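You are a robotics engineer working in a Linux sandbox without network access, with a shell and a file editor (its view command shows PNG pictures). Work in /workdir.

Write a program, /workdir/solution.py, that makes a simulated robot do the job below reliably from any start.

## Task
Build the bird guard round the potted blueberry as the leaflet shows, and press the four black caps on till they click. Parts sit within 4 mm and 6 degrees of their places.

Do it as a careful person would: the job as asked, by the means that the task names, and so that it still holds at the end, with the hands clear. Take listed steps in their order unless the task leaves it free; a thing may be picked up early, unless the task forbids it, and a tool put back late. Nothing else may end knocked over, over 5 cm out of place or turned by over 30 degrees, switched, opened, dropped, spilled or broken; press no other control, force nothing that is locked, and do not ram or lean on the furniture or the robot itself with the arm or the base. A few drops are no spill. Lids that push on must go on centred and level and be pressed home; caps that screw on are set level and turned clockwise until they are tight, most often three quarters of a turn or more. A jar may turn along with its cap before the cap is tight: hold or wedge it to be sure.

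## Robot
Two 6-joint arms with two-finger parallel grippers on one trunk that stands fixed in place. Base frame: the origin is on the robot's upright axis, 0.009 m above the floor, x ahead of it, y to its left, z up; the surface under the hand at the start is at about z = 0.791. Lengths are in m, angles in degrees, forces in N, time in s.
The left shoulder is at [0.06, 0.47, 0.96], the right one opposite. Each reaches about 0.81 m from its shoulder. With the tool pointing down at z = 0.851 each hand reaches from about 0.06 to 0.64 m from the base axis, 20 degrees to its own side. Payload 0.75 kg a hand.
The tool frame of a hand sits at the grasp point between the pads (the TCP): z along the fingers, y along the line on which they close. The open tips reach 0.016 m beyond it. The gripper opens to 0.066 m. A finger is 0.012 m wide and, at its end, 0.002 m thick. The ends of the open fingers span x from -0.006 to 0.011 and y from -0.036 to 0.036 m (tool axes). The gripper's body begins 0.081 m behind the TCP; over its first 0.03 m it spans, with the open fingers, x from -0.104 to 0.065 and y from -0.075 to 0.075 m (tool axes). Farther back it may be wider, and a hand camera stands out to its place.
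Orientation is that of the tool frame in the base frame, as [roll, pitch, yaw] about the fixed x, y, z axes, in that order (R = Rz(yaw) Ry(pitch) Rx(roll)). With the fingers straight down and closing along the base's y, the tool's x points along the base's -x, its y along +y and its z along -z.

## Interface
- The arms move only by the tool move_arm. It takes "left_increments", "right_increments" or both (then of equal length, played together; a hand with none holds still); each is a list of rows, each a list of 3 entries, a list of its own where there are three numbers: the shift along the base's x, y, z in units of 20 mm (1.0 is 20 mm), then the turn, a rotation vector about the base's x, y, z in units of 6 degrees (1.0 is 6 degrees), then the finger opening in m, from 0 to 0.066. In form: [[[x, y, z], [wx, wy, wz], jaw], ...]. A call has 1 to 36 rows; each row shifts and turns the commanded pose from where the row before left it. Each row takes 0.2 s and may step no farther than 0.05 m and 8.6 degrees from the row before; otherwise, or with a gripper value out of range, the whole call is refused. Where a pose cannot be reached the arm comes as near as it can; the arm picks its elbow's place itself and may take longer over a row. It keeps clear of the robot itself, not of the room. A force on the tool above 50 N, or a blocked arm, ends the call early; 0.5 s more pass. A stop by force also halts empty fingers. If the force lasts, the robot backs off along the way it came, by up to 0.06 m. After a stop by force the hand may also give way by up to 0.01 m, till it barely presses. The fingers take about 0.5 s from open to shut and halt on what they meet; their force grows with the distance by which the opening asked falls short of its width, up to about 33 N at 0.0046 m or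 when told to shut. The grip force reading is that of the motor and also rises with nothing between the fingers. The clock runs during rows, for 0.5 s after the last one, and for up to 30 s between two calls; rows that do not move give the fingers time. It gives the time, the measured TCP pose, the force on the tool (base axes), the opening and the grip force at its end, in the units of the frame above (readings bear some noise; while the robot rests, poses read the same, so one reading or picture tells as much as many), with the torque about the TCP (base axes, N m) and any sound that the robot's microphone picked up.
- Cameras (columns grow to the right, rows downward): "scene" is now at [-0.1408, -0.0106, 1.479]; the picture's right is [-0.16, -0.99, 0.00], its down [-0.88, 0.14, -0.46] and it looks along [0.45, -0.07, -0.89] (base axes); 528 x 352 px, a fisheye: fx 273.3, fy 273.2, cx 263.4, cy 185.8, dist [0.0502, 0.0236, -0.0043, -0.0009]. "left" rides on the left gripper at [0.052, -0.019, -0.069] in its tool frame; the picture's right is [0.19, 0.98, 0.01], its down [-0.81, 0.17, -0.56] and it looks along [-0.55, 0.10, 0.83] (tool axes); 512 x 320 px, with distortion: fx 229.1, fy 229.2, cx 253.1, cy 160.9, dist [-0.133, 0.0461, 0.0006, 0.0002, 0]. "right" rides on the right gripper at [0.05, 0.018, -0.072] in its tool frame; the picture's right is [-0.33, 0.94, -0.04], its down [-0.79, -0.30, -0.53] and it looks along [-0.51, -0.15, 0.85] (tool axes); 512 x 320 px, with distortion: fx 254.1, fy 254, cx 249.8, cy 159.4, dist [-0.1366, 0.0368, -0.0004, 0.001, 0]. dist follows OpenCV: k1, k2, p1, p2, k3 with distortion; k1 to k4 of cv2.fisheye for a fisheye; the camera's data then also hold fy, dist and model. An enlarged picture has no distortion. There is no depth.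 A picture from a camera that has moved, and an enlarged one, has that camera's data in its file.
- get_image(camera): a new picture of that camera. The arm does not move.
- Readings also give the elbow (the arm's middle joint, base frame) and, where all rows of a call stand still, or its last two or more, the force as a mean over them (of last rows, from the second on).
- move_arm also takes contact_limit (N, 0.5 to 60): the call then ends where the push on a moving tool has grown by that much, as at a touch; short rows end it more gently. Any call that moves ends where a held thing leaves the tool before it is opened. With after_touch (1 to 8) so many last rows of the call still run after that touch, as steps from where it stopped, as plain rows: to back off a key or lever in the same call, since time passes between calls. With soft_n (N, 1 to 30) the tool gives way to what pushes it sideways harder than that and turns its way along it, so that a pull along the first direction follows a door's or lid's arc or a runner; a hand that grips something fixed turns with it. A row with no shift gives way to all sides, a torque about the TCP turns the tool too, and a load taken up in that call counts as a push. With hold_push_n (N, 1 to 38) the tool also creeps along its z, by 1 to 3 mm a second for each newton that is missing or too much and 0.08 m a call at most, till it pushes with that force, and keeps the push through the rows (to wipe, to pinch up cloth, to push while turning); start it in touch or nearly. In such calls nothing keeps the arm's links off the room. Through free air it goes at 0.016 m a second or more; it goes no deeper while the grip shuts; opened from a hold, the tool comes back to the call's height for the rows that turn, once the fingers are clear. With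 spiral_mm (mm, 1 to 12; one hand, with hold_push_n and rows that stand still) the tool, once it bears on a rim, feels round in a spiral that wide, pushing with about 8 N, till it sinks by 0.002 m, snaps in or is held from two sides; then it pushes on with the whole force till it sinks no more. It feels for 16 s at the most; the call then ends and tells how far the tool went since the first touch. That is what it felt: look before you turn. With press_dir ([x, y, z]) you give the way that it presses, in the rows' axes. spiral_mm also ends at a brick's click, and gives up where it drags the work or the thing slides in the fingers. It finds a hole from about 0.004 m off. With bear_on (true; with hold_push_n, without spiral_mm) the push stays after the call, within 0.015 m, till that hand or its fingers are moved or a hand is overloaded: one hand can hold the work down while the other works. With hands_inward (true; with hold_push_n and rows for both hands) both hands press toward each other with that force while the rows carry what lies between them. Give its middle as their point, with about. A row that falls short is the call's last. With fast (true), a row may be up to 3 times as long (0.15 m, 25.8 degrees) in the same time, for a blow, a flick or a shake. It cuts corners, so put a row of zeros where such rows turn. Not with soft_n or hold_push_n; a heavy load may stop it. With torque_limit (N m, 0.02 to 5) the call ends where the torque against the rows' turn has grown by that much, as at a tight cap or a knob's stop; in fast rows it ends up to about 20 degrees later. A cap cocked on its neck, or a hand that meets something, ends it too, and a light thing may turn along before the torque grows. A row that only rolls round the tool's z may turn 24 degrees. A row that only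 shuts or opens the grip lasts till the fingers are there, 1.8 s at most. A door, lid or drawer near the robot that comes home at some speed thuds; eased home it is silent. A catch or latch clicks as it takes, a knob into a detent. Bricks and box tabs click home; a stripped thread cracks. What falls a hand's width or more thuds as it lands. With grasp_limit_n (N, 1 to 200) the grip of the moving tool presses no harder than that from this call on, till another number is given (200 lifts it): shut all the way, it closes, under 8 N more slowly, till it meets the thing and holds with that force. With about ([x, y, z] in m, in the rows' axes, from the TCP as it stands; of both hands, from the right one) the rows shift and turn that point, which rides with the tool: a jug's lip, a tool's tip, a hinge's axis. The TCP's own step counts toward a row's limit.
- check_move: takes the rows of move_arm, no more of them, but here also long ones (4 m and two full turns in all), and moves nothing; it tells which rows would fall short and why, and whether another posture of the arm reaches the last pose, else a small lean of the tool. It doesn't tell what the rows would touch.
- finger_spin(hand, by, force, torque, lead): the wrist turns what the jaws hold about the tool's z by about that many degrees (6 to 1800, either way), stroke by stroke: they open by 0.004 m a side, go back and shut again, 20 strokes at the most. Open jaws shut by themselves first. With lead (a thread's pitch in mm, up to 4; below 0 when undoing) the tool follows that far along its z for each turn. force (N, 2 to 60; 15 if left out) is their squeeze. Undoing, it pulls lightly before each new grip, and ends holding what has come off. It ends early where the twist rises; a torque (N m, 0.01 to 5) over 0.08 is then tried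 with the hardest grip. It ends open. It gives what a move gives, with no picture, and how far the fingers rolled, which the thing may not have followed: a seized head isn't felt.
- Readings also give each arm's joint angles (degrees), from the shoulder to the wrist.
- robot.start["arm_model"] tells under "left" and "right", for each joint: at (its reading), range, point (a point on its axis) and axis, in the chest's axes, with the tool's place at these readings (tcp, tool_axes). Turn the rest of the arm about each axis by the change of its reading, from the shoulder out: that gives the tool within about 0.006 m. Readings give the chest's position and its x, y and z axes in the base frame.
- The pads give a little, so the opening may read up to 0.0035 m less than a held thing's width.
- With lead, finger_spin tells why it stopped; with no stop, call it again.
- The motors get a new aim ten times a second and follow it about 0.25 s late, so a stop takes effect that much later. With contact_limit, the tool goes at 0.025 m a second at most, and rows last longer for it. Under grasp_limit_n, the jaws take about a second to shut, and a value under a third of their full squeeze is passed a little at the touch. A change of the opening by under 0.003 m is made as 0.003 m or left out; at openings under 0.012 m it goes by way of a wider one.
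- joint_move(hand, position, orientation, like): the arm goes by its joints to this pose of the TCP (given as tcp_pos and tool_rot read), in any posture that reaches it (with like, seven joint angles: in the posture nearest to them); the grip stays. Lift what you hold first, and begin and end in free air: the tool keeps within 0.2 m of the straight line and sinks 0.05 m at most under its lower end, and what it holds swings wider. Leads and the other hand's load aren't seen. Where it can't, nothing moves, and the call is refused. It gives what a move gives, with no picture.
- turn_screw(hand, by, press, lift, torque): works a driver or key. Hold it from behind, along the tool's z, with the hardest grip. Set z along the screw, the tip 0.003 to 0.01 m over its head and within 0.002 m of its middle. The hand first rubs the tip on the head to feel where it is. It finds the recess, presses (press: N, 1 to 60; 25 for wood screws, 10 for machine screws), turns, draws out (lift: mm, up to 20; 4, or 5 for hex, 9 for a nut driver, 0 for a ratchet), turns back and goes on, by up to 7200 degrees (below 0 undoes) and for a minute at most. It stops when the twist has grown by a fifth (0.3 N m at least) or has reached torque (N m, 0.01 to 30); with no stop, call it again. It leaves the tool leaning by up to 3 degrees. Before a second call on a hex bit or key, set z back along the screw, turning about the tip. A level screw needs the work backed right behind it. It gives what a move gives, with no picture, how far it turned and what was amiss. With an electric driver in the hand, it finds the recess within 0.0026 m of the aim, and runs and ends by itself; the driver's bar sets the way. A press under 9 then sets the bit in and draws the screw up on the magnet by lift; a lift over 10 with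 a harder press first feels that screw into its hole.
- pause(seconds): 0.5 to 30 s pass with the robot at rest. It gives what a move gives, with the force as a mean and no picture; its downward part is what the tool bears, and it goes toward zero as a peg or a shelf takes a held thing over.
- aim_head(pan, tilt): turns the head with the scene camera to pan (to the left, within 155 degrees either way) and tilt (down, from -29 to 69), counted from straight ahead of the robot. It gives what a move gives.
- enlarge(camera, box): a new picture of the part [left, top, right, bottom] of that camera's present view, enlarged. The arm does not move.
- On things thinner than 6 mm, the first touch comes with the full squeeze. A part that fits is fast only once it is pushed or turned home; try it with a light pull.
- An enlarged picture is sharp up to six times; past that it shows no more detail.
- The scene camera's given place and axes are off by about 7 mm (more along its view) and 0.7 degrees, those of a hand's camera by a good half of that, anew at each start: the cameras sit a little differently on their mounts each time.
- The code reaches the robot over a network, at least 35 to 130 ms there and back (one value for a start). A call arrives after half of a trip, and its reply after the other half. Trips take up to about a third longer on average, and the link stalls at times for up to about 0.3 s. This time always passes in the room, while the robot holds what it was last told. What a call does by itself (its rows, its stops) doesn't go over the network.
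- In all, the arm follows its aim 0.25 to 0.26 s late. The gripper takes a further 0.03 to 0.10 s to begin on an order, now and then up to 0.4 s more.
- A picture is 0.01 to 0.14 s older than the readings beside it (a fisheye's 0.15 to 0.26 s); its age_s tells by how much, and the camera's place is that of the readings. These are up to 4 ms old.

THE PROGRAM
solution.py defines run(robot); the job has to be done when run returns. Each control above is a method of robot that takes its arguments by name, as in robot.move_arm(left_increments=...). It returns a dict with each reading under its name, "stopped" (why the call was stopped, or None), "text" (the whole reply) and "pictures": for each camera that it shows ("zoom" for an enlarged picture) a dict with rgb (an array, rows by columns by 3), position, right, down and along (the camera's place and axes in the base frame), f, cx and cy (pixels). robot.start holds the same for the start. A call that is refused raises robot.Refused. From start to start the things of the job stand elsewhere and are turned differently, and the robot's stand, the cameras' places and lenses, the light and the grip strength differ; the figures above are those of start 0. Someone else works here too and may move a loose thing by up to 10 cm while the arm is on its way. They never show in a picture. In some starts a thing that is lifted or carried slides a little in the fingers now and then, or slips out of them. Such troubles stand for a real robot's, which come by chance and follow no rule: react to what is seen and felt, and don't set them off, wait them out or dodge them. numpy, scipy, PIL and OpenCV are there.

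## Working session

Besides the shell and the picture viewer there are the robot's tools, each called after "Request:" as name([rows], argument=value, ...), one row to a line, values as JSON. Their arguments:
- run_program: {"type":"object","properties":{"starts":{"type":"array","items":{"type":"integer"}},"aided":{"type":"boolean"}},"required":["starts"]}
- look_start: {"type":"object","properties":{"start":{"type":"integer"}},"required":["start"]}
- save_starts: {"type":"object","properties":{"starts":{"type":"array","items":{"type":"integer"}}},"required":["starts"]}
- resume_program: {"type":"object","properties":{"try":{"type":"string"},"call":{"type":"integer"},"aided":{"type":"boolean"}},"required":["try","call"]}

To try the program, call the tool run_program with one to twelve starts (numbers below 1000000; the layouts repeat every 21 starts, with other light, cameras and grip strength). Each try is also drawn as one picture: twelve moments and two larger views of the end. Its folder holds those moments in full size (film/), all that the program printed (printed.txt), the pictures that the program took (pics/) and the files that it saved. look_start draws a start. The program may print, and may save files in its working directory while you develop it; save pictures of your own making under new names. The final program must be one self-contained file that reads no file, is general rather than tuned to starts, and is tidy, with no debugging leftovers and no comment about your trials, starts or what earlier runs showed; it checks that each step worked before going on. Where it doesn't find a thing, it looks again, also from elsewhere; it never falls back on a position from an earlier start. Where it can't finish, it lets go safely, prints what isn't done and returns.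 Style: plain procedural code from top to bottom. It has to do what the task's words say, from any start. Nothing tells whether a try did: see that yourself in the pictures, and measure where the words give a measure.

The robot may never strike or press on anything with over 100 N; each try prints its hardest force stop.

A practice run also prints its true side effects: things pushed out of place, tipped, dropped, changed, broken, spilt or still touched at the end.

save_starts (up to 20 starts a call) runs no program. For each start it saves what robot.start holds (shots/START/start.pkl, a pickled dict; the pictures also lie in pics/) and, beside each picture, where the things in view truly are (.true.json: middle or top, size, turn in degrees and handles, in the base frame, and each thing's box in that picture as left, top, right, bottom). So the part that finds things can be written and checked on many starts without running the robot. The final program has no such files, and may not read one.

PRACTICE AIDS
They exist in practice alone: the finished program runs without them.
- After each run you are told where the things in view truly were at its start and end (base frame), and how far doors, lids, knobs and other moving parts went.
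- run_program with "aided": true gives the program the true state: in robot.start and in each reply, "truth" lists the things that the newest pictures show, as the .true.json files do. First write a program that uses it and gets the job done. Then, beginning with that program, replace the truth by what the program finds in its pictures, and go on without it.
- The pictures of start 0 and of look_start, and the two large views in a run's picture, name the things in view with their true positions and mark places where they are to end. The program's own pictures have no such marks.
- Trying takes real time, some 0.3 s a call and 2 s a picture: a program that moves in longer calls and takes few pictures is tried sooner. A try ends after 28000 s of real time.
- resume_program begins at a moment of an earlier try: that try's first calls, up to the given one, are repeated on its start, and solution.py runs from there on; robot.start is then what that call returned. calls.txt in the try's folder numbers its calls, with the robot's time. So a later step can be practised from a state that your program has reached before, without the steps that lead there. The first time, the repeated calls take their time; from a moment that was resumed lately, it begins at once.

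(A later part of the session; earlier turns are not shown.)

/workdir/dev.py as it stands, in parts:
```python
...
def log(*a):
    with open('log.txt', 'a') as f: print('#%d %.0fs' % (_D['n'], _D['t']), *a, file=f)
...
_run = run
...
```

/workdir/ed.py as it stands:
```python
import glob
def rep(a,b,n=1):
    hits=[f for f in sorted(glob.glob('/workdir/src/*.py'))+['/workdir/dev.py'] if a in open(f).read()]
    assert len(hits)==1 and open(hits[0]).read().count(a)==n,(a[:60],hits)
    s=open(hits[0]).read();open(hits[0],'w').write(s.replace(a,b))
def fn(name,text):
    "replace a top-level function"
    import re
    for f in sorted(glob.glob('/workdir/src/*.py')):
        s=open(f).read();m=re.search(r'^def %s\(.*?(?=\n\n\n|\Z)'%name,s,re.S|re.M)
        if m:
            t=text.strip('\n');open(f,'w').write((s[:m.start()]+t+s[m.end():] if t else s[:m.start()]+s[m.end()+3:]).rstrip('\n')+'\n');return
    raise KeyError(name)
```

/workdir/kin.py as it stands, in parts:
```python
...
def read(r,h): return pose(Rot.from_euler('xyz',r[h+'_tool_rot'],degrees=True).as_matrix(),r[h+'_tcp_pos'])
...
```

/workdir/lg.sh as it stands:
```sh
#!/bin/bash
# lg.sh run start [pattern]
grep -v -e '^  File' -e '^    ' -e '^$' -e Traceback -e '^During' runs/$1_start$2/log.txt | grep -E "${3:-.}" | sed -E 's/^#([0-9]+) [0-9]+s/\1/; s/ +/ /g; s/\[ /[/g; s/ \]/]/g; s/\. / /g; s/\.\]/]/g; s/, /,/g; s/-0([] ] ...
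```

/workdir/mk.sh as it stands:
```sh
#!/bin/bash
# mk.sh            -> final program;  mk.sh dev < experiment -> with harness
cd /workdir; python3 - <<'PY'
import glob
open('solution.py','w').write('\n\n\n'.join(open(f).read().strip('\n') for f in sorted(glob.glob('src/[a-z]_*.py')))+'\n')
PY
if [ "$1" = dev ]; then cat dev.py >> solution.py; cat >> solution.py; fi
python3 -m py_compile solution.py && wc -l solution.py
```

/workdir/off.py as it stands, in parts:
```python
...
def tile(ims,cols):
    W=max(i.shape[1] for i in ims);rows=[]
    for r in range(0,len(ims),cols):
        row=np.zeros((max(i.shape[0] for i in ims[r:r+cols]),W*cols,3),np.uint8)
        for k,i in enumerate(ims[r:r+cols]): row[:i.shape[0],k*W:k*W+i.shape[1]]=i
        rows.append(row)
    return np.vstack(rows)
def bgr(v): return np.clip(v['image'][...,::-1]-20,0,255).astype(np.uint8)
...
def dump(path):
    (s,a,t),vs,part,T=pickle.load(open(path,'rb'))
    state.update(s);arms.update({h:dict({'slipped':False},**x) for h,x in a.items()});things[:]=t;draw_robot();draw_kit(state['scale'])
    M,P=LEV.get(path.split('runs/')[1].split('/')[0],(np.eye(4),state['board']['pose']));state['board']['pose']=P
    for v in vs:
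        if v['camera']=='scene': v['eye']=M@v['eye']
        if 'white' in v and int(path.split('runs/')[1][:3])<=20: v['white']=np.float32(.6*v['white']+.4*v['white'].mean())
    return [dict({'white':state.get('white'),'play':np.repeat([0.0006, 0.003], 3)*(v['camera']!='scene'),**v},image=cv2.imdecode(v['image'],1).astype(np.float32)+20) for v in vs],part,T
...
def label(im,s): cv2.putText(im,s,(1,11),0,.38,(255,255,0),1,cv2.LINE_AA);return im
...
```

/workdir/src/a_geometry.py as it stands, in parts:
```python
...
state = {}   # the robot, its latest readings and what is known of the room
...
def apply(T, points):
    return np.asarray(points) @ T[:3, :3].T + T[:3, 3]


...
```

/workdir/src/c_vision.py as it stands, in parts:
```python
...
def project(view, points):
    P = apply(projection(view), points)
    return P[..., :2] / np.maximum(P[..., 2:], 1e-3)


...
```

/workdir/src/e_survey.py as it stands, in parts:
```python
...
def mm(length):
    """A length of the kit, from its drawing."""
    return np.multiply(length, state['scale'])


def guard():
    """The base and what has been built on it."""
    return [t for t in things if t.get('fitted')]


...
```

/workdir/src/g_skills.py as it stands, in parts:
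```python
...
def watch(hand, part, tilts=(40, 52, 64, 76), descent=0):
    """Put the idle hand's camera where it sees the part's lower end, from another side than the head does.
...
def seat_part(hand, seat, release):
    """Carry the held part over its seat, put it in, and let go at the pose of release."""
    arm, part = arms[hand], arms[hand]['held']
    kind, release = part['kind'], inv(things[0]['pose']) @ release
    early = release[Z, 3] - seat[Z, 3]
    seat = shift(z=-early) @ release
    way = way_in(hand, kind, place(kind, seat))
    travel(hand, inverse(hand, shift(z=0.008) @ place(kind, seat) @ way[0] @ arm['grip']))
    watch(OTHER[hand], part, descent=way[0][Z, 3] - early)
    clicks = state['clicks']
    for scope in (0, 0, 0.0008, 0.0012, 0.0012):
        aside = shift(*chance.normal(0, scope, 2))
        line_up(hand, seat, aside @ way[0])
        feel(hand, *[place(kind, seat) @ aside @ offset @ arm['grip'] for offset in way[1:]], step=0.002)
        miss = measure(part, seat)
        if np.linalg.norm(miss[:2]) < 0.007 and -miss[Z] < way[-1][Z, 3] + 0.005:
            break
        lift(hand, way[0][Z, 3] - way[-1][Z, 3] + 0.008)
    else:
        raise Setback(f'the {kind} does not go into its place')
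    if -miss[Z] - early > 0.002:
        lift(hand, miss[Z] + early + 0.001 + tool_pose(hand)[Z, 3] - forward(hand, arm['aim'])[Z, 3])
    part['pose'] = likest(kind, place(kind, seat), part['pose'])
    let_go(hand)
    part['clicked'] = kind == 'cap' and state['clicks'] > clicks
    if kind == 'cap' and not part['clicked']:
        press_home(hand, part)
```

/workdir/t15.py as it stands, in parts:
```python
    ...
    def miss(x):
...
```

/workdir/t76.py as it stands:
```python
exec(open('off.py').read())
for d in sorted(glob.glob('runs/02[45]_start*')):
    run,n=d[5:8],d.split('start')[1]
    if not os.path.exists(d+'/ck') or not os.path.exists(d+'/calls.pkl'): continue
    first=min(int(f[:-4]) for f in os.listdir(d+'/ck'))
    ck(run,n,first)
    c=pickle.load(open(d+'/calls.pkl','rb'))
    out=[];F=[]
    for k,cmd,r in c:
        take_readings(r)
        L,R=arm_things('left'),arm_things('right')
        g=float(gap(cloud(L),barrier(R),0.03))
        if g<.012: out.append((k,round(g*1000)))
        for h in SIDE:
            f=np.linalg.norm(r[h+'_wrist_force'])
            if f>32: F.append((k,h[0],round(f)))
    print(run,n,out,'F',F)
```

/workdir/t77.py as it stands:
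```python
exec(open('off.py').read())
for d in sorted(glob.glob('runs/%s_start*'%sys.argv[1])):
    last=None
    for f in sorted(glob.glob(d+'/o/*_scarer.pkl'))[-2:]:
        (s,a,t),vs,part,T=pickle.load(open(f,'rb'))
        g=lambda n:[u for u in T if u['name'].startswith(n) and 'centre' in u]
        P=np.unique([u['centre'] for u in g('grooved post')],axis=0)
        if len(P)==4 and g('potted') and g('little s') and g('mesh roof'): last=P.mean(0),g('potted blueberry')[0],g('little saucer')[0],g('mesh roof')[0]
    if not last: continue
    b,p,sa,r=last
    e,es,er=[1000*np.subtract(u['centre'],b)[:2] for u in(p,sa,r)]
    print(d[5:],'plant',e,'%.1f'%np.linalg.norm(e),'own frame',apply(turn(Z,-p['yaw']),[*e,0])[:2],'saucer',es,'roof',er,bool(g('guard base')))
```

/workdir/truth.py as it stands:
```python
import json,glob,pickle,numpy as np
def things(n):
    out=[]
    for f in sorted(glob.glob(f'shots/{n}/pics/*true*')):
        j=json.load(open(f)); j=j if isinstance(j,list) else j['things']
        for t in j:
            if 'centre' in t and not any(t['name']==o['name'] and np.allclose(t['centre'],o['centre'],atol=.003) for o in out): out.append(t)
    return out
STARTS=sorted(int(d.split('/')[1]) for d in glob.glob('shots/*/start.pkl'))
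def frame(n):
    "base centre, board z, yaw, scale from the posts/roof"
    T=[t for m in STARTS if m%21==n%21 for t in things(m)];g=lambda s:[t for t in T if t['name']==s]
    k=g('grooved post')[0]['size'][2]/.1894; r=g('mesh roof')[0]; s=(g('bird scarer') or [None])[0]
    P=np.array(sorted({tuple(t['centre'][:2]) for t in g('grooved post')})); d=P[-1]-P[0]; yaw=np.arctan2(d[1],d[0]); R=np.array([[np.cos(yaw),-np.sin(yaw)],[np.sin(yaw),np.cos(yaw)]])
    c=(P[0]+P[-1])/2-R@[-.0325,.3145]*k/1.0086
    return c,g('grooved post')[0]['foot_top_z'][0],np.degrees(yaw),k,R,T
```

```bash
cd /workdir; for r in "025 83" "025 57" "021 46" "021 30" "020 1" "020 18" "024 54"; do echo == $r; ./lg.sh $r 'plant|to seat' | grep -A1 'match plant' | grep 'to seat'; done; for n in 70 74 79 81; do echo == $n; ./lg.sh 025 $n . | grep -B7 -A3 SETBACK | cut -c1-200; done
```

```text
== 025 83
139 to seat [1.2 -0.2 -26 -0.2 0 0] base [0 0.1 0 0] err [7.2 0.6 1] lean 0.2/0
147 to seat [-0.5 0.8 -1.7 0.2 -0.2 0] base [0.1 0 0 0] err [7.4 0.1 0.8] lean 0.3/1
153 to seat [-0.5 0.8 -0.5 -0.2 -0.2 0] base [-0.1 -0.2 0 0] err [7.2 -0.5 1.6] lean 0.3/0
== 025 57
115 to seat [0.9 -0.1 -25.8 0.1 -0.7 0] base [-0.1 -0.2 0 0] err [3.5 3.8 0.6] lean 0.7/1
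126 to seat [1.3 -0.8 -0.5 -0.4 0.6 0] base [0.1 0 0 0] err [3.5 3.7 0.4] lean 0.7/0
132 to seat [1.9 -0.5 -0.5 0.2 -0.2 0] base [-0.1 0.1 0 0] err [3.9 4.3 0.3] lean 0.3/0
== 021 46
125 to seat [2.2 1.9 -23.1 0.3 -0.2 0] base [-0.1 0 0 0] err [5.8 5.8 1.6] lean 0.4/0
131 to seat [-1 0.3 -2 -0.2 0.3 0] base [0.4 0.2 0 0] err [6.7 6 1.4] lean 0.3/0
137 to seat [-1.2 0 -0.4 0 -0.3 0] base [-0.1 0 0 0] err [6.7 6.5 0.8] lean 0.3/0
== 021 30
117 to seat [1.9 -0.1 -24 0.1 -0.2 0] base [-0.2 -0.2 0 -0.1] err [1.3 -2.7 0.4] lean 0.2/0
127 to seat [-1 1.1 -1.1 0.2 0.1 0] base [-0.4 -0.2 0 -0.1] err [0.4 -2.9 0.5] lean 0.2/1
133 to seat [-1 1.5 -0.5 0.1 0 0] base [0.3 0 0 0.1] err [0.8 -2.3 0.8] lean 0.1/0
== 020 1
122 to seat [0.4 -0.6 -25.7 0.2 -0.3 0] base [-0.2 -0.2 0 -0.1] err [3 0.5 0.1] lean 0.3/0
129 to seat [-0.7 2.9 -0.5 0.3 0.3 0] base [0 0 0 0] err [3.2 1.2 0.9] lean 0.5/0
135 to seat [0.1 2.5 -0.1 0.2 -0.4 0] base [0 0 0 0] err [3.3 1.3 0.5] lean 0.4/0
== 020 18
105 to seat [3.2 2.8 -26.5 0.4 -0.9 0] base [0.1 0.1 0 0] err [2.3 -1.2 -0.8] lean 1.0/1
110 to seat [0.1 -0.3 -25.3 -0.2 -0.1 0] base [0 0 0 0] err [2.4 -0.9 -1] lean 0.2/0
121 to seat [-1.1 -1.7 -1.5 -0.4 -0.3 0] base [-0.2 -0.2 0 0] err [3.6 -2.1 -0.8] lean 0.5/1
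127 to seat [-0.8 -1.6 -0.3 -0.1 -0.4 0] base [0 0 0 0] err [2.4 -1.8 -1.1] lean 0.4/0
== 024 54
123 to seat [0.8 2.9 -25.9 -0.3 0.6 0] base [0 -0.1 0 0] err [-0.6 -2.9 0.9] lean 0.7/1
134 to seat [-0.2 -2.3 -0.5 -0.3 0.1 0] base [-0.1 -0.2 0 0] err [0.1 -2.9 1.5] lean 0.3/0
140 to seat [-0.1 -2.3 -0.2 0 -0.1 0] base [0.1 0.1 0 0] err [-0.5 -2.4 1.1] lean 0.1/0
== 70
485 plan left seat 0.3 grip [-5.9 0 30.7] t55 [[35,34,90,16,80,29],[42,41,50,30,40,-38]]
489 match cap slr 0.73 [0.5 -2.3 -1.5 0.1 0.2 -1.1] err [3.9 -1.6 1] lean 83.0/84
493 took left cap True width 24.4 21.9 [-0.7 -0.3 -0.8 0 0.1 -0.1]
494 plan left seat 0.4 grip [-6.6 -0.3 29.9] t55 [[42,41,51,30,40,-38]]
494 CKPT seat_part wall 1039 cpu 94
500 match cap slr 0.67 [5.2 0.5 -2.1 5.5 -14.6 0] 
500 to seat [-4.5 -2.8 -23.5 -7.8 13.5 0] base [0 0 0 0] err [1.8 -3.9 -0.8] lean 15.6/15
500 SETBACK the cap has turned in the fingers ['advance','carry_on','seat_part','line_up']
508 plan left seat 0.4 grip [-7.8 4.3 33.1] t58 [[54,41,52,-40,40,67]]
508 CKPT seat_part wall 1071 cpu 98
513 match cap lr 0.80 [-0.1 0.8 0.8 0.2 0.2 0] 
== 74
489 plan right seat 0.3 grip [-9.6 0 26.6] t85 [[45,11,123,-2,46,114],[1,41,68,82,98,-110]]
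492 match cap sr 0.78 [-0.2 -0.3 -0.1 0.1 0.2 1.4] err [1.7 0.5 0.9] lean 83.2/84
495 took right cap True width 24.2 33.0 [1.3 0.1 1.1 -0.3 -0.1 0.1]
496 plan right seat 0.4 grip [-8.3 0.1 27.8] t85 [[1,41,68,82,98,-110]]
496 CKPT seat_part wall 1086 cpu 94
502 match cap slr 0.77 [3.5 2.5 0.9 2.4 -10.6 0] 
502 to seat [-1.6 -3.2 -29.6 -2.4 10.9 0] base [-0.2 0.5 0 0.3] err [0.9 1.3 -0.3] lean 11.2/11
502 SETBACK the cap has turned in the fingers ['advance','carry_on','seat_part','line_up']
510 plan right seat 0.0 grip [-10.4 -2.1 27.5] t85 [[1,42,65,82,99,-97]]
510 CKPT seat_part wall 1119 cpu 97
516 match cap slr 0.83 [0.6 -0.1 0.5 -0.3 -0.3 0] 
== 79
493 plan right seat 1.0 grip [-9.6 0 25.7] t85 [[64,59,40,0,79,14],[27,23,105,136,41,-146]]
496 match cap sr 0.75 [-0.2 0.1 0.6 -0.5 0.5 -0.2] err [-1 2.5 0.1] lean 83.7/84
503 took right cap True width 23.1 33.3 [-1.2 -0.4 0.1 0.3 -0.3 0.4]
504 plan right seat 0.6 grip [-10.8 -0.4 25.7] t85 [[27,23,105,135,42,-146]]
504 CKPT seat_part wall 1056 cpu 94
510 match cap slr 0.73 [6.5 -1.6 -1.8 -8.5 -16.7 -0.1] 
510 to seat [-8.1 0.7 -26.9 9.3 14.6 0] base [1.4 -0.1 0 -0.1] err [-1.5 3.5 -1] lean 17.3/16
510 SETBACK the cap has turned in the fingers ['advance','carry_on','seat_part','line_up']
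518 plan right seat 0.1 grip [-12.2 -3 28.3] t85 [[26,23,104,131,43,-125]]
518 CKPT seat_part wall 1097 cpu 97
524 match cap slr 0.76 [-0.2 -0.3 0.5 1.1 -0.4 0] 
== 81
69 CKPT step 0 () wall 159 cpu 26
69 CKPT step 0 () wall 159 cpu 26
72 match base sr 0.90 [-0.3 -0.3 0 0 0 -0.1] 
77 took right base True width 35.6 33.6 [-0.1 0.6 0.7 0 0 0]
82 CKPT step 0 ('saucer',) wall 186 cpu 28
82 plan right seat 0.2 grip [3 35.2 24.3] t15 [[70,34,83,-13,52,-43],[43,28,93,-1,44,-87]]
86 match saucer slr 0.13 [0 0 0 0 0 0] err [-55.6 -37.3 -0.6] lean 0.0/0
86 SETBACK the saucer is not seen where it should be ['advance','carry_on','take','match']
94 survey sa90 pl85 ro70 po81 po78 po76 po70 pa93 pa78 pa87 pa85 sc81 ca93 ca83 ca83
94 plan right seat 0.2 grip [3 35.2 24.3] t15 [[57,44,64,9,59,-127],[43,28,93,-1,44,-87]]
97 match saucer sr 0.86 [0.1 0 -0.3 0 0 0] err [1 -1.5 -0.7] lean 0.0/0
```

```bash
cd /workdir; python3 - <<'EOF'
from ed import *
rep('''        if np.linalg.norm(miss[:2]) < 0.007 and -miss[Z]''','''        if np.linalg.norm(miss[:2]) < (0.002 if kind == 'plant' else 0.007) and -miss[Z]''')
EOF
./mk.sh dev <<'EOF'
def experiment(robot): _run(robot); log('END', len(guard()))
EOF
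python3 -c "import solution"
```

```text
2312 solution.py
```

Request:
run_program(starts=[84,85,86,87,88,89,90,91,92,93,94,101], aided=true)

```text
start 84: the program ran to its end; ended at 1071 s after 650 calls; force stops 0; side effects: none; picture: runs/026_start84/film.png
truly, at the start (base frame, m): grooved post middle [0.589, 0.303, 0.899], turned 94.0 degrees; mesh panel middle [0.604, 0.187, 0.874], turned -86.0 degrees; grooved post middle [0.519, 0.298, 0.899], turned 94.0 degrees; mesh panel middle [0.555, 0.183, 0.874], turned -86.0 degrees; grooved post middle [0.448, 0.293, 0.899], turned 94.0 degrees; mesh panel middle [0.507, 0.18, 0.874], turned -86.0 degrees; grooved post middle [0.377, 0.288, 0.899], turned 94.0 degrees; mesh panel middle [0.439, 0.162, 0.874], turned -73.0 degrees; little saucer middle [0.41, -0.162, 0.812], turned -86.0 degrees; potted blueberry middle [0.416, -0.27, 0.879], turned -86.0 degrees; mesh roof middle [0.568, -0.259, 0.82], turned -86.0 degrees; bird scarer middle [0.578, -0.135, 0.84], turned -86.0 degrees; post cap middle [0.392, 0.055, 0.815], turned -99.0 degrees; post cap middle [0.331, 0.322, 0.803], turned -55.0 degrees; post cap middle [0.403, 0.376, 0.803], turned -105.0 degrees; post cap middle [0.311, 0.161, 0.803], turned -126.0 degrees
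truly, at the end (base frame, m): grooved post middle [0.55, 0.063, 0.905], turned 110.0 degrees; mesh panel middle [0.573, -0.004, 0.906], turned -70.0 degrees; grooved post middle [0.417, 0.013, 0.905], turned -160.0 degrees; mesh panel middle [0.533, -0.095, 0.906], turned -160.0 degrees; grooved post middle [0.466, -0.12, 0.905], turned 20.0 degrees; mesh panel middle [0.482, 0.038, 0.906], turned -160.0 degrees; grooved post middle [0.599, -0.07, 0.905], turned -70.0 degrees; mesh panel middle [0.442, -0.053, 0.906], turned -70.0 degrees; little saucer middle [0.508, -0.028, 0.818], turned -33.0 degrees; potted blueberry middle [0.506, -0.029, 0.888], turned -36.0 degrees; mesh roof middle [0.509, -0.027, 0.995], turned -70.0 degrees; bird scarer middle [0.509, -0.027, 1.022], turned -131.0 degrees; post cap middle [0.599, -0.07, 1.001], turned 59.0 degrees; post cap middle [0.417, 0.013, 1.001], turned 49.0 degrees; post cap middle [0.466, -0.12, 1.001], turned 154.0 degrees; post cap middle [0.55, 0.063, 1.001], turned 101.0 degrees
The bird guard is built, and all four caps have clicked.

start 85: the program ran to its end; ended at 1004 s after 606 calls; force stops 0; side effects: none; picture: runs/026_start85/film.png
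truly, at the start (base frame, m): grooved post middle [0.557, 0.333, 0.908], turned -179.0 degrees; mesh panel middle [0.574, 0.213, 0.883], turned -85.0 degrees; grooved post middle [0.484, 0.327, 0.908], turned 95.0 degrees; mesh panel middle [0.524, 0.209, 0.883], turned -85.0 degrees; grooved post middle [0.411, 0.321, 0.908], turned 95.0 degrees; mesh panel middle [0.473, 0.205, 0.883], turned -85.0 degrees; grooved post middle [0.338, 0.316, 0.908], turned 95.0 degrees; mesh panel middle [0.422, 0.201, 0.883], turned -85.0 degrees; little saucer middle [0.376, -0.149, 0.819], turned -85.0 degrees; potted blueberry middle [0.383, -0.26, 0.887], turned -85.0 degrees; mesh roof middle [0.54, -0.248, 0.826], turned -85.0 degrees; bird scarer middle [0.55, -0.12, 0.848], turned -85.0 degrees; post cap middle [0.294, 0.022, 0.809], turned -139.0 degrees; post cap middle [0.339, 0.129, 0.822], turned 147.0 degrees; post cap middle [0.297, 0.286, 0.822], turned -160.0 degrees; post cap middle [0.67, 0.155, 0.809], turned -159.0 degrees
truly, at the end (base frame, m): grooved post middle [0.531, 0.106, 0.914], turned -167.0 degrees; mesh panel middle [0.548, 0.035, 0.916], turned -77.0 degrees; grooved post middle [0.422, -0.07, 0.914], turned 103.0 degrees; mesh panel middle [0.494, -0.053, 0.916], turned -167.0 degrees; grooved post middle [0.388, 0.073, 0.914], turned -167.0 degrees; mesh panel middle [0.459, 0.089, 0.916], turned 13.0 degrees; grooved post middle [0.564, -0.036, 0.914], turned -77.0 degrees; mesh panel middle [0.405, 0.001, 0.916], turned -77.0 degrees; little saucer middle [0.477, 0.018, 0.824], turned 129.0 degrees; potted blueberry middle [0.475, 0.018, 0.897], turned -32.0 degrees; mesh roof middle [0.476, 0.018, 1.008], turned 13.0 degrees; bird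 scarer middle [0.476, 0.018, 1.035], turned -78.0 degrees; post cap middle [0.388, 0.073, 1.014], turned -167.0 degrees; post cap middle [0.531, 0.106, 1.014], turned 80.0 degrees; post cap middle [0.422, -0.07, 1.014], turned 173.0 degrees; post cap middle [0.564, -0.036, 1.014], turned -91.0 degrees
The bird guard is built, and all four caps have clicked.

start 86: the simulator could not run this start; take another

start 87: the program ran to its end; ended at 990 s after 641 calls; force stops 0; side effects: none; picture: runs/026_start87/film.png
truly, at the start (base frame, m): grooved post middle [0.61, 0.296, 0.901], turned 95.0 degrees; mesh panel middle [0.627, 0.185, 0.876], turned -85.0 degrees; grooved post middle [0.537, 0.29, 0.901], turned 95.0 degrees; mesh panel middle [0.578, 0.172, 0.876], turned -85.0 degrees; grooved post middle [0.465, 0.283, 0.901], turned 95.0 degrees; mesh panel middle [0.527, 0.168, 0.876], turned -85.0 degrees; grooved post middle [0.392, 0.276, 0.901], turned 95.0 degrees; mesh panel middle [0.477, 0.163, 0.876], turned -85.0 degrees; little saucer middle [0.435, -0.185, 0.812], turned -85.0 degrees; potted blueberry middle [0.443, -0.295, 0.881], turned -85.0 degrees; mesh roof middle [0.599, -0.282, 0.82], turned -85.0 degrees; bird scarer middle [0.607, -0.154, 0.841], turned -85.0 degrees; post cap middle [0.564, 0.342, 0.803], turned -153.0 degrees; post cap middle [0.398, 0.214, 0.816], turned 158.0 degrees; post cap middle [0.412, 0.328, 0.803], turned 146.0 degrees; post cap middle [0.329, 0.109, 0.803], turned -124.0 degrees
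truly, at the end (base frame, m): grooved post middle [0.436, -0.004, 0.907], turned 28.0 degrees; mesh panel middle [0.47, -0.068, 0.909], turned -62.0 degrees; grooved post middle [0.564, 0.065, 0.907], turned 118.0 degrees; mesh panel middle [0.598, 0.0, 0.909], turned -62.0 degrees; grooved post middle [0.505, -0.132, 0.907], turned 118.0 degrees; mesh panel middle [0.569, -0.097, 0.909], turned -152.0 degrees; grooved post middle [0.633, -0.063, 0.907], turned -62.0 degrees; mesh panel middle [0.5, 0.031, 0.909], turned -152.0 degrees; little saucer middle [0.534, -0.034, 0.818], turned -4.0 degrees; potted blueberry middle [0.533, -0.036, 0.89], turned -37.0 degrees; mesh roof middle [0.533, -0.032, 1.0], turned -152.0 degrees; bird scarer middle [0.533, -0.032, 1.028], turned -127.0 degrees; post cap middle [0.633, -0.063, 1.006], turned -143.0 degrees; post cap middle [0.564, 0.065, 1.006], turned 157.0 degrees; post cap middle [0.436, -0.004, 1.006], turned -179.0 degrees; post cap middle [0.505, -0.132, 1.006], turned 158.0 degrees
Setback: the roof is not seen where it should be.
The bird guard is built, and all four caps have clicked.

start 88: the program ran to its end; ended at 1132 s after 678 calls; force stops 0; side effects: none; picture: runs/026_start88/film.png
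truly, at the start (base frame, m): grooved post middle [0.601, 0.34, 0.91], turned 90.0 degrees; mesh panel middle [0.604, 0.223, 0.886], turned -90.0 degrees; grooved post middle [0.53, 0.34, 0.91], turned 90.0 degrees; mesh panel middle [0.555, 0.223, 0.886], turned -90.0 degrees; grooved post middle [0.459, 0.34, 0.91], turned -86.0 degrees; mesh panel middle [0.506, 0.222, 0.886], turned -90.0 degrees; grooved post middle [0.388, 0.339, 0.91], turned 90.0 degrees; mesh panel middle [0.457, 0.222, 0.886], turned -90.0 degrees; little saucer middle [0.39, -0.112, 0.824], turned -90.0 degrees; potted blueberry middle [0.389, -0.221, 0.89], turned -90.0 degrees; mesh roof middle [0.542, -0.221, 0.831], turned -90.0 degrees; bird scarer middle [0.56, -0.097, 0.852], turned -90.0 degrees; post cap middle [0.456, 0.407, 0.814], turned -63.0 degrees; post cap middle [0.367, 0.383, 0.815], turned -7.0 degrees; sown clay pot middle [0.501, -0.501, 0.848], turned -128.0 degrees; small spray bottle trigger middle [0.642, -0.488, 0.983], turned to -0.0 degrees (shut 0.0, open 20.0)
truly, at the end (base frame, m): grooved post middle [0.422, 0.098, 0.916], turned -173.0 degrees; mesh panel middle [0.572, 0.047, 0.918], turned -83.0 degrees; grooved post middle [0.563, 0.117, 0.916], turned 98.0 degrees; mesh panel middle [0.51, -0.033, 0.918], turned -172.0 degrees; grooved post middle [0.44, -0.042, 0.916], turned -82.0 degrees; mesh panel middle [0.431, 0.028, 0.918], turned -82.0 degrees; grooved post middle [0.581, -0.024, 0.916], turned -83.0 degrees; mesh panel middle [0.491, 0.107, 0.918], turned 7.0 degrees; little saucer middle [0.502, 0.037, 0.829], turned -62.0 degrees; potted blueberry middle [0.501, 0.037, 0.9], turned -52.0 degrees; mesh roof middle [0.503, 0.036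, 1.007], turned 7.0 degrees; bird scarer middle [0.503, 0.036, 1.034], turned -85.0 degrees; post cap middle [0.581, -0.024, 1.013], turned -136.0 degrees; post cap middle [0.44, -0.042, 1.013], turned 136.0 degrees; post cap middle [0.422, 0.098, 1.013], turned 42.0 degrees; post cap middle [0.563, 0.117, 1.013], turned 111.0 degrees
truly, parts that move: small spray bottle trigger turns from 0 (shut) to 20 (open) degrees: -0 at the start, -0 to -0 on the way, -0 at the end
The bird guard is built, and all four caps have clicked.

start 89: the simulator could not run this start; take another

start 90: the program ran to its end; ended at 1047 s after 700 calls; force stops 0; side effects: none; picture: runs/026_start90/film.png
truly, at the start (base frame, m): grooved post middle [0.578, 0.269, 0.91], turned 88.0 degrees; mesh panel middle [0.579, 0.152, 0.886], turned -92.0 degrees; grooved post middle [0.507, 0.272, 0.91], turned 88.0 degrees; mesh panel middle [0.532, 0.154, 0.886], turned -92.0 degrees; grooved post middle [0.436, 0.274, 0.91], turned 88.0 degrees; mesh panel middle [0.48, 0.155, 0.886], turned -92.0 degrees; grooved post middle [0.365, 0.276, 0.91], turned -2.0 degrees; mesh panel middle [0.434, 0.157, 0.886], turned -92.0 degrees; little saucer middle [0.351, -0.174, 0.824], turned -92.0 degrees; potted blueberry middle [0.346, -0.282, 0.89], turned -92.0 degrees; mesh roof middle [0.498, -0.288, 0.831], turned -92.0 degrees; bird scarer middle [0.521, -0.166, 0.852], turned -92.0 degrees; post cap middle [0.415, 0.331, 0.815], turned -168.0 degrees; guard base middle [0.492, -0.042, 0.831], turned -92.0 degrees; guard board middle [0.454, -0.041, 0.819], turned -92.0 degrees; bird guard leaflet middle [0.734, -0.185, 0.935], turned -92.0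 degrees
truly, at the end (base frame, m): grooved post middle [0.521, -0.124, 0.916], turned 81.0 degrees; mesh panel middle [0.451, -0.113, 0.918], turned 171.0 degrees; grooved post middle [0.405, 0.039, 0.916], turned 170.0 degrees; mesh panel middle [0.475, 0.027, 0.918], turned -10.0 degrees; grooved post middle [0.381, -0.101, 0.916], turned 80.0 degrees; mesh panel middle [0.533, -0.054, 0.918], turned -99.0 degrees; grooved post middle [0.544, 0.016, 0.916], turned -10.0 degrees; mesh panel middle [0.393, -0.031, 0.918], turned -100.0 degrees; little saucer middle [0.463, -0.043, 0.829], turned -39.0 degrees; potted blueberry middle [0.462, -0.044, 0.899], turned -41.0 degrees; mesh roof middle [0.464, -0.042, 1.007], turned -99.0 degrees; bird scarer middle [0.464, -0.042, 1.033], turned -100.0 degrees; post cap middle [0.381, -0.101, 1.013], turned 149.0 degrees; post cap middle [0.544, 0.016, 1.013], turned 79.0 degrees; post cap middle [0.521, -0.124, 1.013], turned -107.0 degrees; post cap middle [0.405, 0.039, 1.013], turned -146.0 degrees
truly, parts that move: small spray bottle trigger turns from 0 (shut) to 20 (open) degrees: -0 at the start, -0 to -0 on the way, -0 at the end
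The bird guard is built, and all four caps have clicked.

start 91: the program ran to its end; ended at 1029 s after 682 calls; force stops 0; side effects: none; picture: runs/026_start91/film.png
truly, at the start (base frame, m): grooved post middle [0.568, 0.324, 0.907], turned 88.0 degrees; mesh panel middle [0.567, 0.204, 0.882], turned -92.0 degrees; grooved post middle [0.496, 0.327, 0.907], turned -92.0 degrees; mesh panel middle [0.516, 0.206, 0.882], turned -92.0 degrees; grooved post middle [0.423, 0.33, 0.907], turned 91.0 degrees; mesh panel middle [0.466, 0.208, 0.882], turned -92.0 degrees; grooved post middle [0.351, 0.333, 0.907], turned 88.0 degrees; mesh panel middle [0.416, 0.21, 0.882], turned -92.0 degrees; little saucer middle [0.332, -0.128, 0.818], turned -92.0 degrees; potted blueberry middle [0.288, -0.318, 0.886], turned 113.0 degrees; mesh roof middle [0.482, -0.246, 0.825], turned -92.0 degrees; bird scarer middle [0.506, -0.121, 0.847], turned -92.0 degrees; post cap middle [0.629, 0.267, 0.809], turned -80.0 degrees; post cap middle [0.269, 0.322, 0.809], turned 108.0 degrees; post cap middle [0.258, 0.156, 0.809], turned -135.0 degrees; post cap middle [0.696, 0.191, 0.809], turned -57.0 degrees
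truly, at the end (base frame, m): grooved post middle [0.522, 0.091, 0.913], turned 94.0 degrees; mesh panel middle [0.527, 0.019, 0.914], turned -86.0 degrees; grooved post middle [0.532, -0.054, 0.913], turned -86.0 degrees; mesh panel middle [0.459, -0.058, 0.914], turned -176.0 degrees; grooved post middle [0.387, -0.063, 0.913], turned 94.0 degrees; mesh panel middle [0.45, 0.087, 0.914], turned 4.0 degrees; grooved post middle [0.377, 0.082, 0.913], turned -176.0 degrees; mesh panel middle [0.383, 0.01, 0.914], turned -86.0 degrees; little saucer middle [0.455, 0.013, 0.824], turned -20.0 degrees; potted blueberry middle [0.455, 0.015, 0.896], turned 166.0 degrees; mesh roof middle [0.453, 0.016, 1.005], turned 4.0 degrees; bird scarer middle [0.453, 0.016, 1.033], turned -88.0 degrees; post cap middle [0.387, -0.063, 1.012], turned 63.0 degrees; post cap middle [0.522, 0.091, 1.012], turned 95.0 degrees; post cap middle [0.532, -0.054, 1.012], turned 165.0 degrees; post cap middle [0.377, 0.082, 1.012], turned -129.0 degrees
The bird guard is built, and all four caps have clicked.

start 92: the simulator could not run this start; take another

start 93: the program ran to its end; ended at 1009 s after 674 calls; force stops 0; side effects: none; picture: runs/026_start93/film.png
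truly, at the start (base frame, m): grooved post middle [0.567, 0.342, 0.914], turned 97.0 degrees; mesh panel middle [0.583, 0.222, 0.889], turned -86.0 degrees; grooved post middle [0.494, 0.336, 0.914], turned 94.0 degrees; mesh panel middle [0.533, 0.218, 0.889], turned -86.0 degrees; grooved post middle [0.422, 0.331, 0.914], turned 94.0 degrees; mesh panel middle [0.482, 0.215, 0.889], turned -86.0 degrees; grooved post middle [0.349, 0.325, 0.914], turned 94.0 degrees; mesh panel middle [0.432, 0.211, 0.889], turned -86.0 degrees; little saucer middle [0.383, -0.137, 0.825], turned -86.0 degrees; potted blueberry middle [0.39, -0.247, 0.893], turned -86.0 degrees; mesh roof middle [0.547, -0.236, 0.833], turned -86.0 degrees; bird scarer middle [0.557, -0.109, 0.854], turned -86.0 degrees; post cap middle [0.349, 0.035, 0.828], turned 84.0 degrees; post cap middle [0.291, 0.139, 0.816], turned 137.0 degrees; post cap middle [0.302, -0.117, 0.816], turned 145.0 degrees; post cap middle [0.272, 0.28, 0.816], turned 162.0 degrees
truly, at the end (base frame, m): grooved post middle [0.543, 0.117, 0.92], turned 103.0 degrees; mesh panel middle [0.558, 0.046, 0.922], turned -78.0 degrees; grooved post middle [0.432, -0.057, 0.92], turned 103.0 degrees; mesh panel middle [0.502, -0.041, 0.922], turned -167.0 degrees; grooved post middle [0.4, 0.086, 0.92], turned -167.0 degrees; mesh panel middle [0.472, 0.101, 0.922], turned 13.0 degrees; grooved post middle [0.574, -0.025, 0.92], turned -77.0 degrees; mesh panel middle [0.415, 0.014, 0.922], turned -78.0 degrees; little saucer middle [0.486, 0.03, 0.831], turned 147.0 degrees; potted blueberry middle [0.486, 0.029, 0.903], turned -23.0 degrees; mesh roof middle [0.487, 0.031, 1.013], turned 13.0 degrees; bird scarer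 middle [0.486, 0.031, 1.04], turned -78.0 degrees; post cap middle [0.543, 0.117, 1.019], turned 106.0 degrees; post cap middle [0.4, 0.086, 1.019], turned 72.0 degrees; post cap middle [0.574, -0.025, 1.019], turned -69.0 degrees; post cap middle [0.432, -0.057, 1.019], turned 130.0 degrees
Setback: the roof is not seen where it should be.
The bird guard is built, and all four caps have clicked.

start 94: the program ran to its end; ended at 1090 s after 679 calls; force stops 0; side effects: none; picture: runs/026_start94/film.png
truly, at the start (base frame, m): grooved post middle [0.537, 0.293, 0.913], turned 91.0 degrees; mesh panel middle [0.546, 0.171, 0.887], turned -89.0 degrees; grooved post middle [0.463, 0.291, 0.913], turned 91.0 degrees; mesh panel middle [0.493, 0.17, 0.887], turned -89.0 degrees; grooved post middle [0.39, 0.29, 0.913], turned 91.0 degrees; mesh panel middle [0.442, 0.17, 0.887], turned -89.0 degrees; grooved post middle [0.316, 0.289, 0.913], turned 91.0 degrees; mesh panel middle [0.393, 0.169, 0.887], turned -89.0 degrees; little saucer middle [0.325, -0.178, 0.823], turned -89.0 degrees; potted blueberry middle [0.325, -0.29, 0.892], turned -89.0 degrees; mesh roof middle [0.483, -0.288, 0.83], turned -89.0 degrees; bird scarer middle [0.5, -0.16, 0.852], turned -89.0 degrees; post cap middle [0.514, 0.357, 0.813], turned 150.0 degrees; post cap middle [0.614, 0.263, 0.813], turned -49.0 degrees; post cap middle [0.242, -0.125, 0.813], turned -172.0 degrees; post cap middle [0.236, 0.217, 0.818], turned -172.0 degrees
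truly, at the end (base frame, m): grooved post middle [0.517, 0.03, 0.918], turned 173.0 degrees; mesh panel middle [0.426, -0.106, 0.92], turned 173.0 degrees; grooved post middle [0.499, -0.116, 0.918], turned 83.0 degrees; mesh panel middle [0.508, -0.043, 0.92], turned -97.0 degrees; grooved post middle [0.353, -0.098, 0.918], turned 83.0 degrees; mesh panel middle [0.444, 0.039, 0.92], turned -7.0 degrees; grooved post middle [0.371, 0.048, 0.918], turned 173.0 degrees; mesh panel middle [0.363, -0.024, 0.92], turned -97.0 degrees; little saucer middle [0.436, -0.033, 0.829], turned 113.0 degrees; potted blueberry middle [0.434, -0.035, 0.901], turned -36.0 degrees; mesh roof middle [0.435, -0.033, 1.012], turned -98.0 degrees; bird scarer middle [0.435, -0.034, 1.04], turned -99.0 degrees; post cap middle [0.353, -0.098, 1.019], turned 155.0 degrees; post cap middle [0.371, 0.048, 1.019], turned -26.0 degrees; post cap middle [0.517, 0.03, 1.019], turned 103.0 degrees; post cap middle [0.499, -0.116, 1.019], turned -35.0 degrees
The bird guard is built, and all four caps have clicked.

start 101: the program ran to its end; ended at 988 s after 664 calls; force stops 0; side effects: none; picture: runs/026_start101/film.png
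truly, at the start (base frame, m): grooved post middle [0.55, 0.242, 0.92], turned 94.0 degrees; mesh panel middle [0.562, 0.122, 0.894], turned -86.0 degrees; grooved post middle [0.477, 0.237, 0.92], turned 94.0 degrees; mesh panel middle [0.512, 0.118, 0.894], turned -86.0 degrees; grooved post middle [0.403, 0.233, 0.92], turned -83.0 degrees; mesh panel middle [0.463, 0.115, 0.894], turned -86.0 degrees; grooved post middle [0.33, 0.228, 0.92], turned 94.0 degrees; mesh panel middle [0.413, 0.112, 0.894], turned -86.0 degrees; little saucer middle [0.361, -0.237, 0.83], turned -86.0 degrees; potted blueberry middle [0.367, -0.348, 0.899], turned -86.0 degrees; mesh roof middle [0.524, -0.339, 0.838], turned -86.0 degrees; bird scarer middle [0.617, 0.068, 0.846], turned -57.0 degrees; post cap middle [0.38, 0.043, 0.833], turned 40.0 degrees; post cap middle [0.238, 0.171, 0.821], turned -37.0 degrees; grow bag rim middle [0.385, 0.945, 1.001]; open grow bag middle [0.385, 0.945, 0.885], turned -86.0 degrees
truly, at the end (base frame, m): grooved post middle [0.395, -0.024, 0.926], turned 87.0 degrees; mesh panel middle [0.46, -0.174, 0.928], turned 177.0 degrees; grooved post middle [0.387, -0.17, 0.926], turned -3.0 degrees; mesh panel middle [0.537, -0.103, 0.928], turned -93.0 degrees; grooved post middle [0.534, -0.178, 0.926], turned 177.0 degrees; grooved post middle [0.541, -0.031, 0.926], turned -3.0 degrees; mesh panel middle [0.391, -0.097, 0.928], turned -93.0 degrees; little saucer middle [0.465, -0.1, 0.836], turned -153.0 degrees; potted blueberry middle [0.464, -0.101, 0.909], turned -39.0 degrees; mesh roof middle [0.464, -0.101, 1.019], turned -3.0 degrees; bird scarer middle [0.464, -0.101, 1.047], turned -35.0 degrees; post cap middle [0.534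, -0.178, 1.025], turned -101.0 degrees; post cap middle [0.395, -0.024, 1.025], turned 88.0 degrees; post cap middle [0.387, -0.17, 1.025], turned 149.0 degrees; post cap middle [0.541, -0.031, 1.025], turned -62.0 degrees
The bird guard is built, and all four caps have clicked.
```

View /workdir/runs/026_start87/film.png

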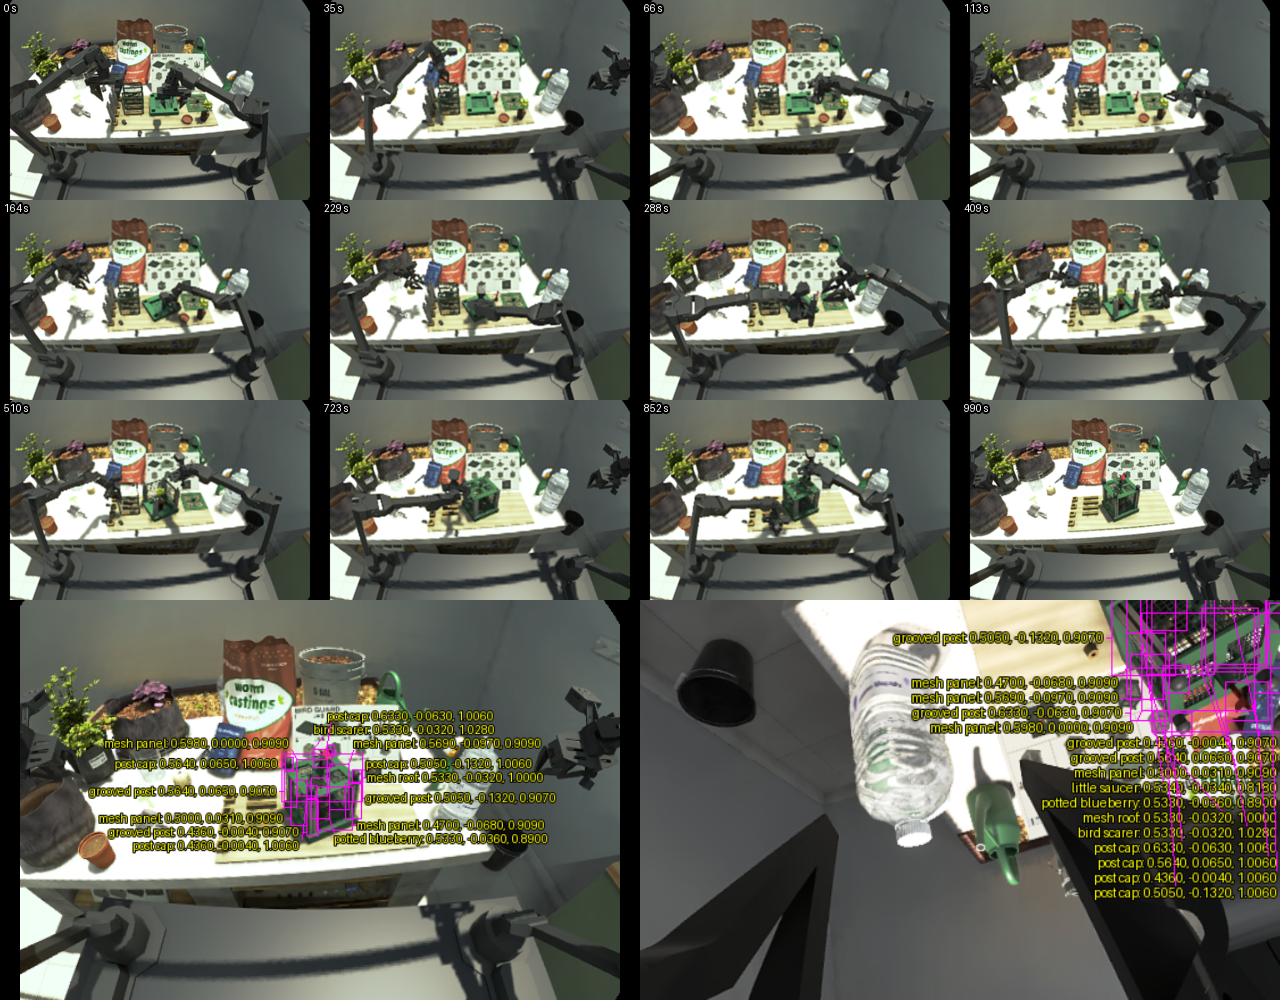

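```bash
cd /workdir; python3 t77.py 026; sed -i "s#runs/02\[45\]_start\*'#runs/%s_start*'%sys.argv[1]#" t76.py; python3 t76.py 026; for n in 87 93; do echo == $n; ./lg.sh 026 $n . | grep -B5 -A5 SETBACK | cut -c1-200; done; cat shots/0/pics/*scene*.true.json | head -c 1500
```

```text
026_start101 plant [-0.25 -0.25] 0.4 own frame [-0.04 -0.35] saucer [0.75 0.75] roof [-0.25 -0.25] True
026_start84 plant [-2.  -0.5] 2.1 own frame [-1.32 -1.58] saucer [0.  0.5] roof [1.  1.5] False
026_start85 plant [-1.25 -0.25] 1.3 own frame [-0.93 -0.87] saucer [ 0.75 -0.25] roof [-0.25 -0.25] False
026_start87 plant [-1.5 -2.5] 2.9 own frame [ 0.31 -2.9 ] saucer [-0.5 -0.5] roof [-1.5  1.5] False
026_start88 plant [-0.5  -0.25] 0.6 own frame [-0.11 -0.55] saucer [ 0.5  -0.25] roof [ 1.5  -1.25] True
026_start90 plant [-0.75 -1.5 ] 1.7 own frame [ 0.42 -1.62] saucer [ 0.25 -0.5 ] roof [1.25 0.5 ] True
026_start91 plant [0.5 1. ] 1.1 own frame [-0.24 -1.09] saucer [ 0.5 -1. ] roof [-1.5  2. ] False
026_start93 plant [-1.25 -1.25] 1.8 own frame [-0.66 -1.64] saucer [-1.25 -0.25] roof [-0.25  0.75] False
026_start94 plant [-1. -1.] 1.4 own frame [-0.22 -1.4 ] saucer [1. 1.] roof [0. 1.] False
026 101 [] F []
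026 84 [] F []
026 85 [] F []
026 87 [] F [(579, 'l', 36)]
026 88 [] F [(435, 'r', 33), (436, 'r', 32)]
026 90 [] F []
026 91 [(206, 6), (210, 5), (211, 8), (212, 8), (213, 8), (214, 8)] F []
026 93 [] F []
026 94 [] F []
== 87
423 match panel sr 0.77 [0.2 -0.1 -0.4 0 -0.1 0.1] 
423 to seat [-0.5 1.1 0.4 -0.2 0 -0.3] base [0.1 0.2 0 0.1] err [2.3 -2.6 0] lean 0.2/0
423 CKPT step 10 ('roof',) wall 835 cpu 75
423 plan right seat 0.4 grip [-0.4 -1.4 27.4] t45 [[28,36,95,-68,28,95],[50,36,57,-32,53,49]]
426 match roof sr 0.14 [0 0 0 0 0 0] err [97.5 -14.6 0.8] lean 0.1/0
426 SETBACK the roof is not seen where it should be ['advance','carry_on','take','match']
434 survey sc78 ro72 ca92 ca82 ca81 ca79
434 plan right seat 0.3 grip [-0.7 -0.2 27.6] t38 [[9,40,84,41,69,-118],[42,35,56,1,51,-1]]
437 match roof sr 0.70 [-0.1 0 0.1 0 0 -0.1] err [0.3 -2.5 0.8] lean 0.0/0
440 took right roof True width 20.2 31.9 [-0.1 0.8 -0.6 0.1 0 0]
443 match roof sr 0.73 [-0.5 -0.2 0 0.1 0.1 0.1] err [0.5 -2.5 0.5] lean 0.3/0
== 93
430 match panel slr 0.81 [-0.3 0.4 -0.9 0 0 -0.1] 
430 to seat [0.4 -0.4 0.2 0 0.2 0.1] base [-0.2 0 0 0] err [0.6 -2 -0.8] lean 0.2/0
430 CKPT step 10 ('roof',) wall 896 cpu 77
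430 plan right seat 0.5 grip [-0.7 -1.2 27.5] t45 [[40,36,91,-59,49,105],[44,37,52,25,52,-38]]
433 match roof sr 0.11 [0 0 0 0 0 0] err [54.7 -23.4 -0.9] lean 0.1/0
433 SETBACK the roof is not seen where it should be ['advance','carry_on','take','match']
441 survey ro75 sc79 ca92 ca86 ca83 ca77
441 plan right seat 0.5 grip [-0.7 -1.2 27.5] t45 [[46,32,98,-60,51,113],[44,37,52,25,52,-38]]
444 match roof sr 0.78 [-0.4 -0.5 -0.2 -0.1 0.1 -0.1] err [-0.6 -2.8 -0.9] lean 0.2/0
448 took right roof True width 20.8 26.6 [0.3 -0.4 0.9 0.2 -0.1 -0.4]
451 match roof sr 0.69 [0.1 -0.7 0 -0.1 -0.3 0] err [-0.4 -2.3 -0.1] lean 0.4/0
{"time_s": 0.0, "things": [{"name": "grooved post", "centre": [0.589, 0.303, 0.899], "size": [0.023, 0.023, 0.191], "yaw": 94.0, "tilt": 0, "foot_top_z": [0.803, 0.994], "box": [120, 58, 151, 104]}, {"name": "mesh panel", "centre": [0.604, 0.187, 0.874], "size": [0.129, 0.004, 0.142], "yaw": -86.0, "tilt": 2, "foot_top_z": [0.803, 0.945], "box": [144, 58, 195, 95]}, {"name": "grooved post", "centre": [0.519, 0.298, 0.899], "size": [0.023, 0.023, 0.191], "yaw": 94.0, "tilt": 0, "foot_top_z": [0.803, 0.994], "box": [118, 73, 149, 118]}, {"name": "mesh panel", "centre": [0.555, 0.183, 0.874], "size": [0.129, 0.004, 0.142], "yaw": -86.0, "tilt": 2, "foot_top_z": [0.803, 0.945], "box": [143, 67, 195, 111]}, {"name": "grooved post", "centre": [0.448, 0.293, 0.899], "size": [0.023, 0.023, 0.191], "yaw": 94.0, "tilt": 0, "foot_top_z": [0.803, 0.994], "box": [117, 88, 149, 135]}, {"name": "mesh panel", "centre": [0.506, 0.18, 0.874], "size": [0.129, 0.004, 0.142], "yaw": -86.0, "tilt": 2, "foot_top_z": [0.803, 0.945], "box": [143, 78, 196, 121]}, {"name": "grooved post", "centre": [0.377, 0.288, 0.899], "size": [0.023, 0.023, 0.191], "yaw": 94.0, "tilt": 0, "foot_top_z":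 [0.803, 0.994], "box": [116, 107, 147, 151]}, {"name": "mesh panel", "centre": [0.439, 0.162, 0.874], "size": [0.129, 0.004, 0.142], "yaw": -73.0, "tilt": 3, "foot_top_z": [0.803, 0.945], "box": [147, 88, 203, 139]}, {"name": "little saucer", "centre": [0.41, -0.162, 0.812], "size": [0.069, 0.067, 0.018], "yaw": -86.0
```

```bash
cd /workdir; cat > t78.py <<'EOF'
exec(open('off.py').read())
ims=[]
for d in sorted(glob.glob('runs/02[56]_start*')):
    fs=sorted(glob.glob(d+'/o/*_survey.pkl'))
    if not fs: continue
    vs,_,T=dump(fs[0]);v=vs[0];B=state['board']['pose']
    P=apply(B,mm(np.array([(225,60,235),(225,-380,235),(178,-380,0),(178,60,0)],float)))
    H=cv2.getPerspectiveTransform(np.float32(project(v,P)),np.float32([(0,0),(400,0),(400,220),(0,220)]))
    ims.append(label(cv2.warpPerspective(bgr(v),H,(400,220)),d[-3:]))
cv2.imwrite('v/a.jpg',tile(ims[:16],4))
EOF
python3 t78.py
```

```text
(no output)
```

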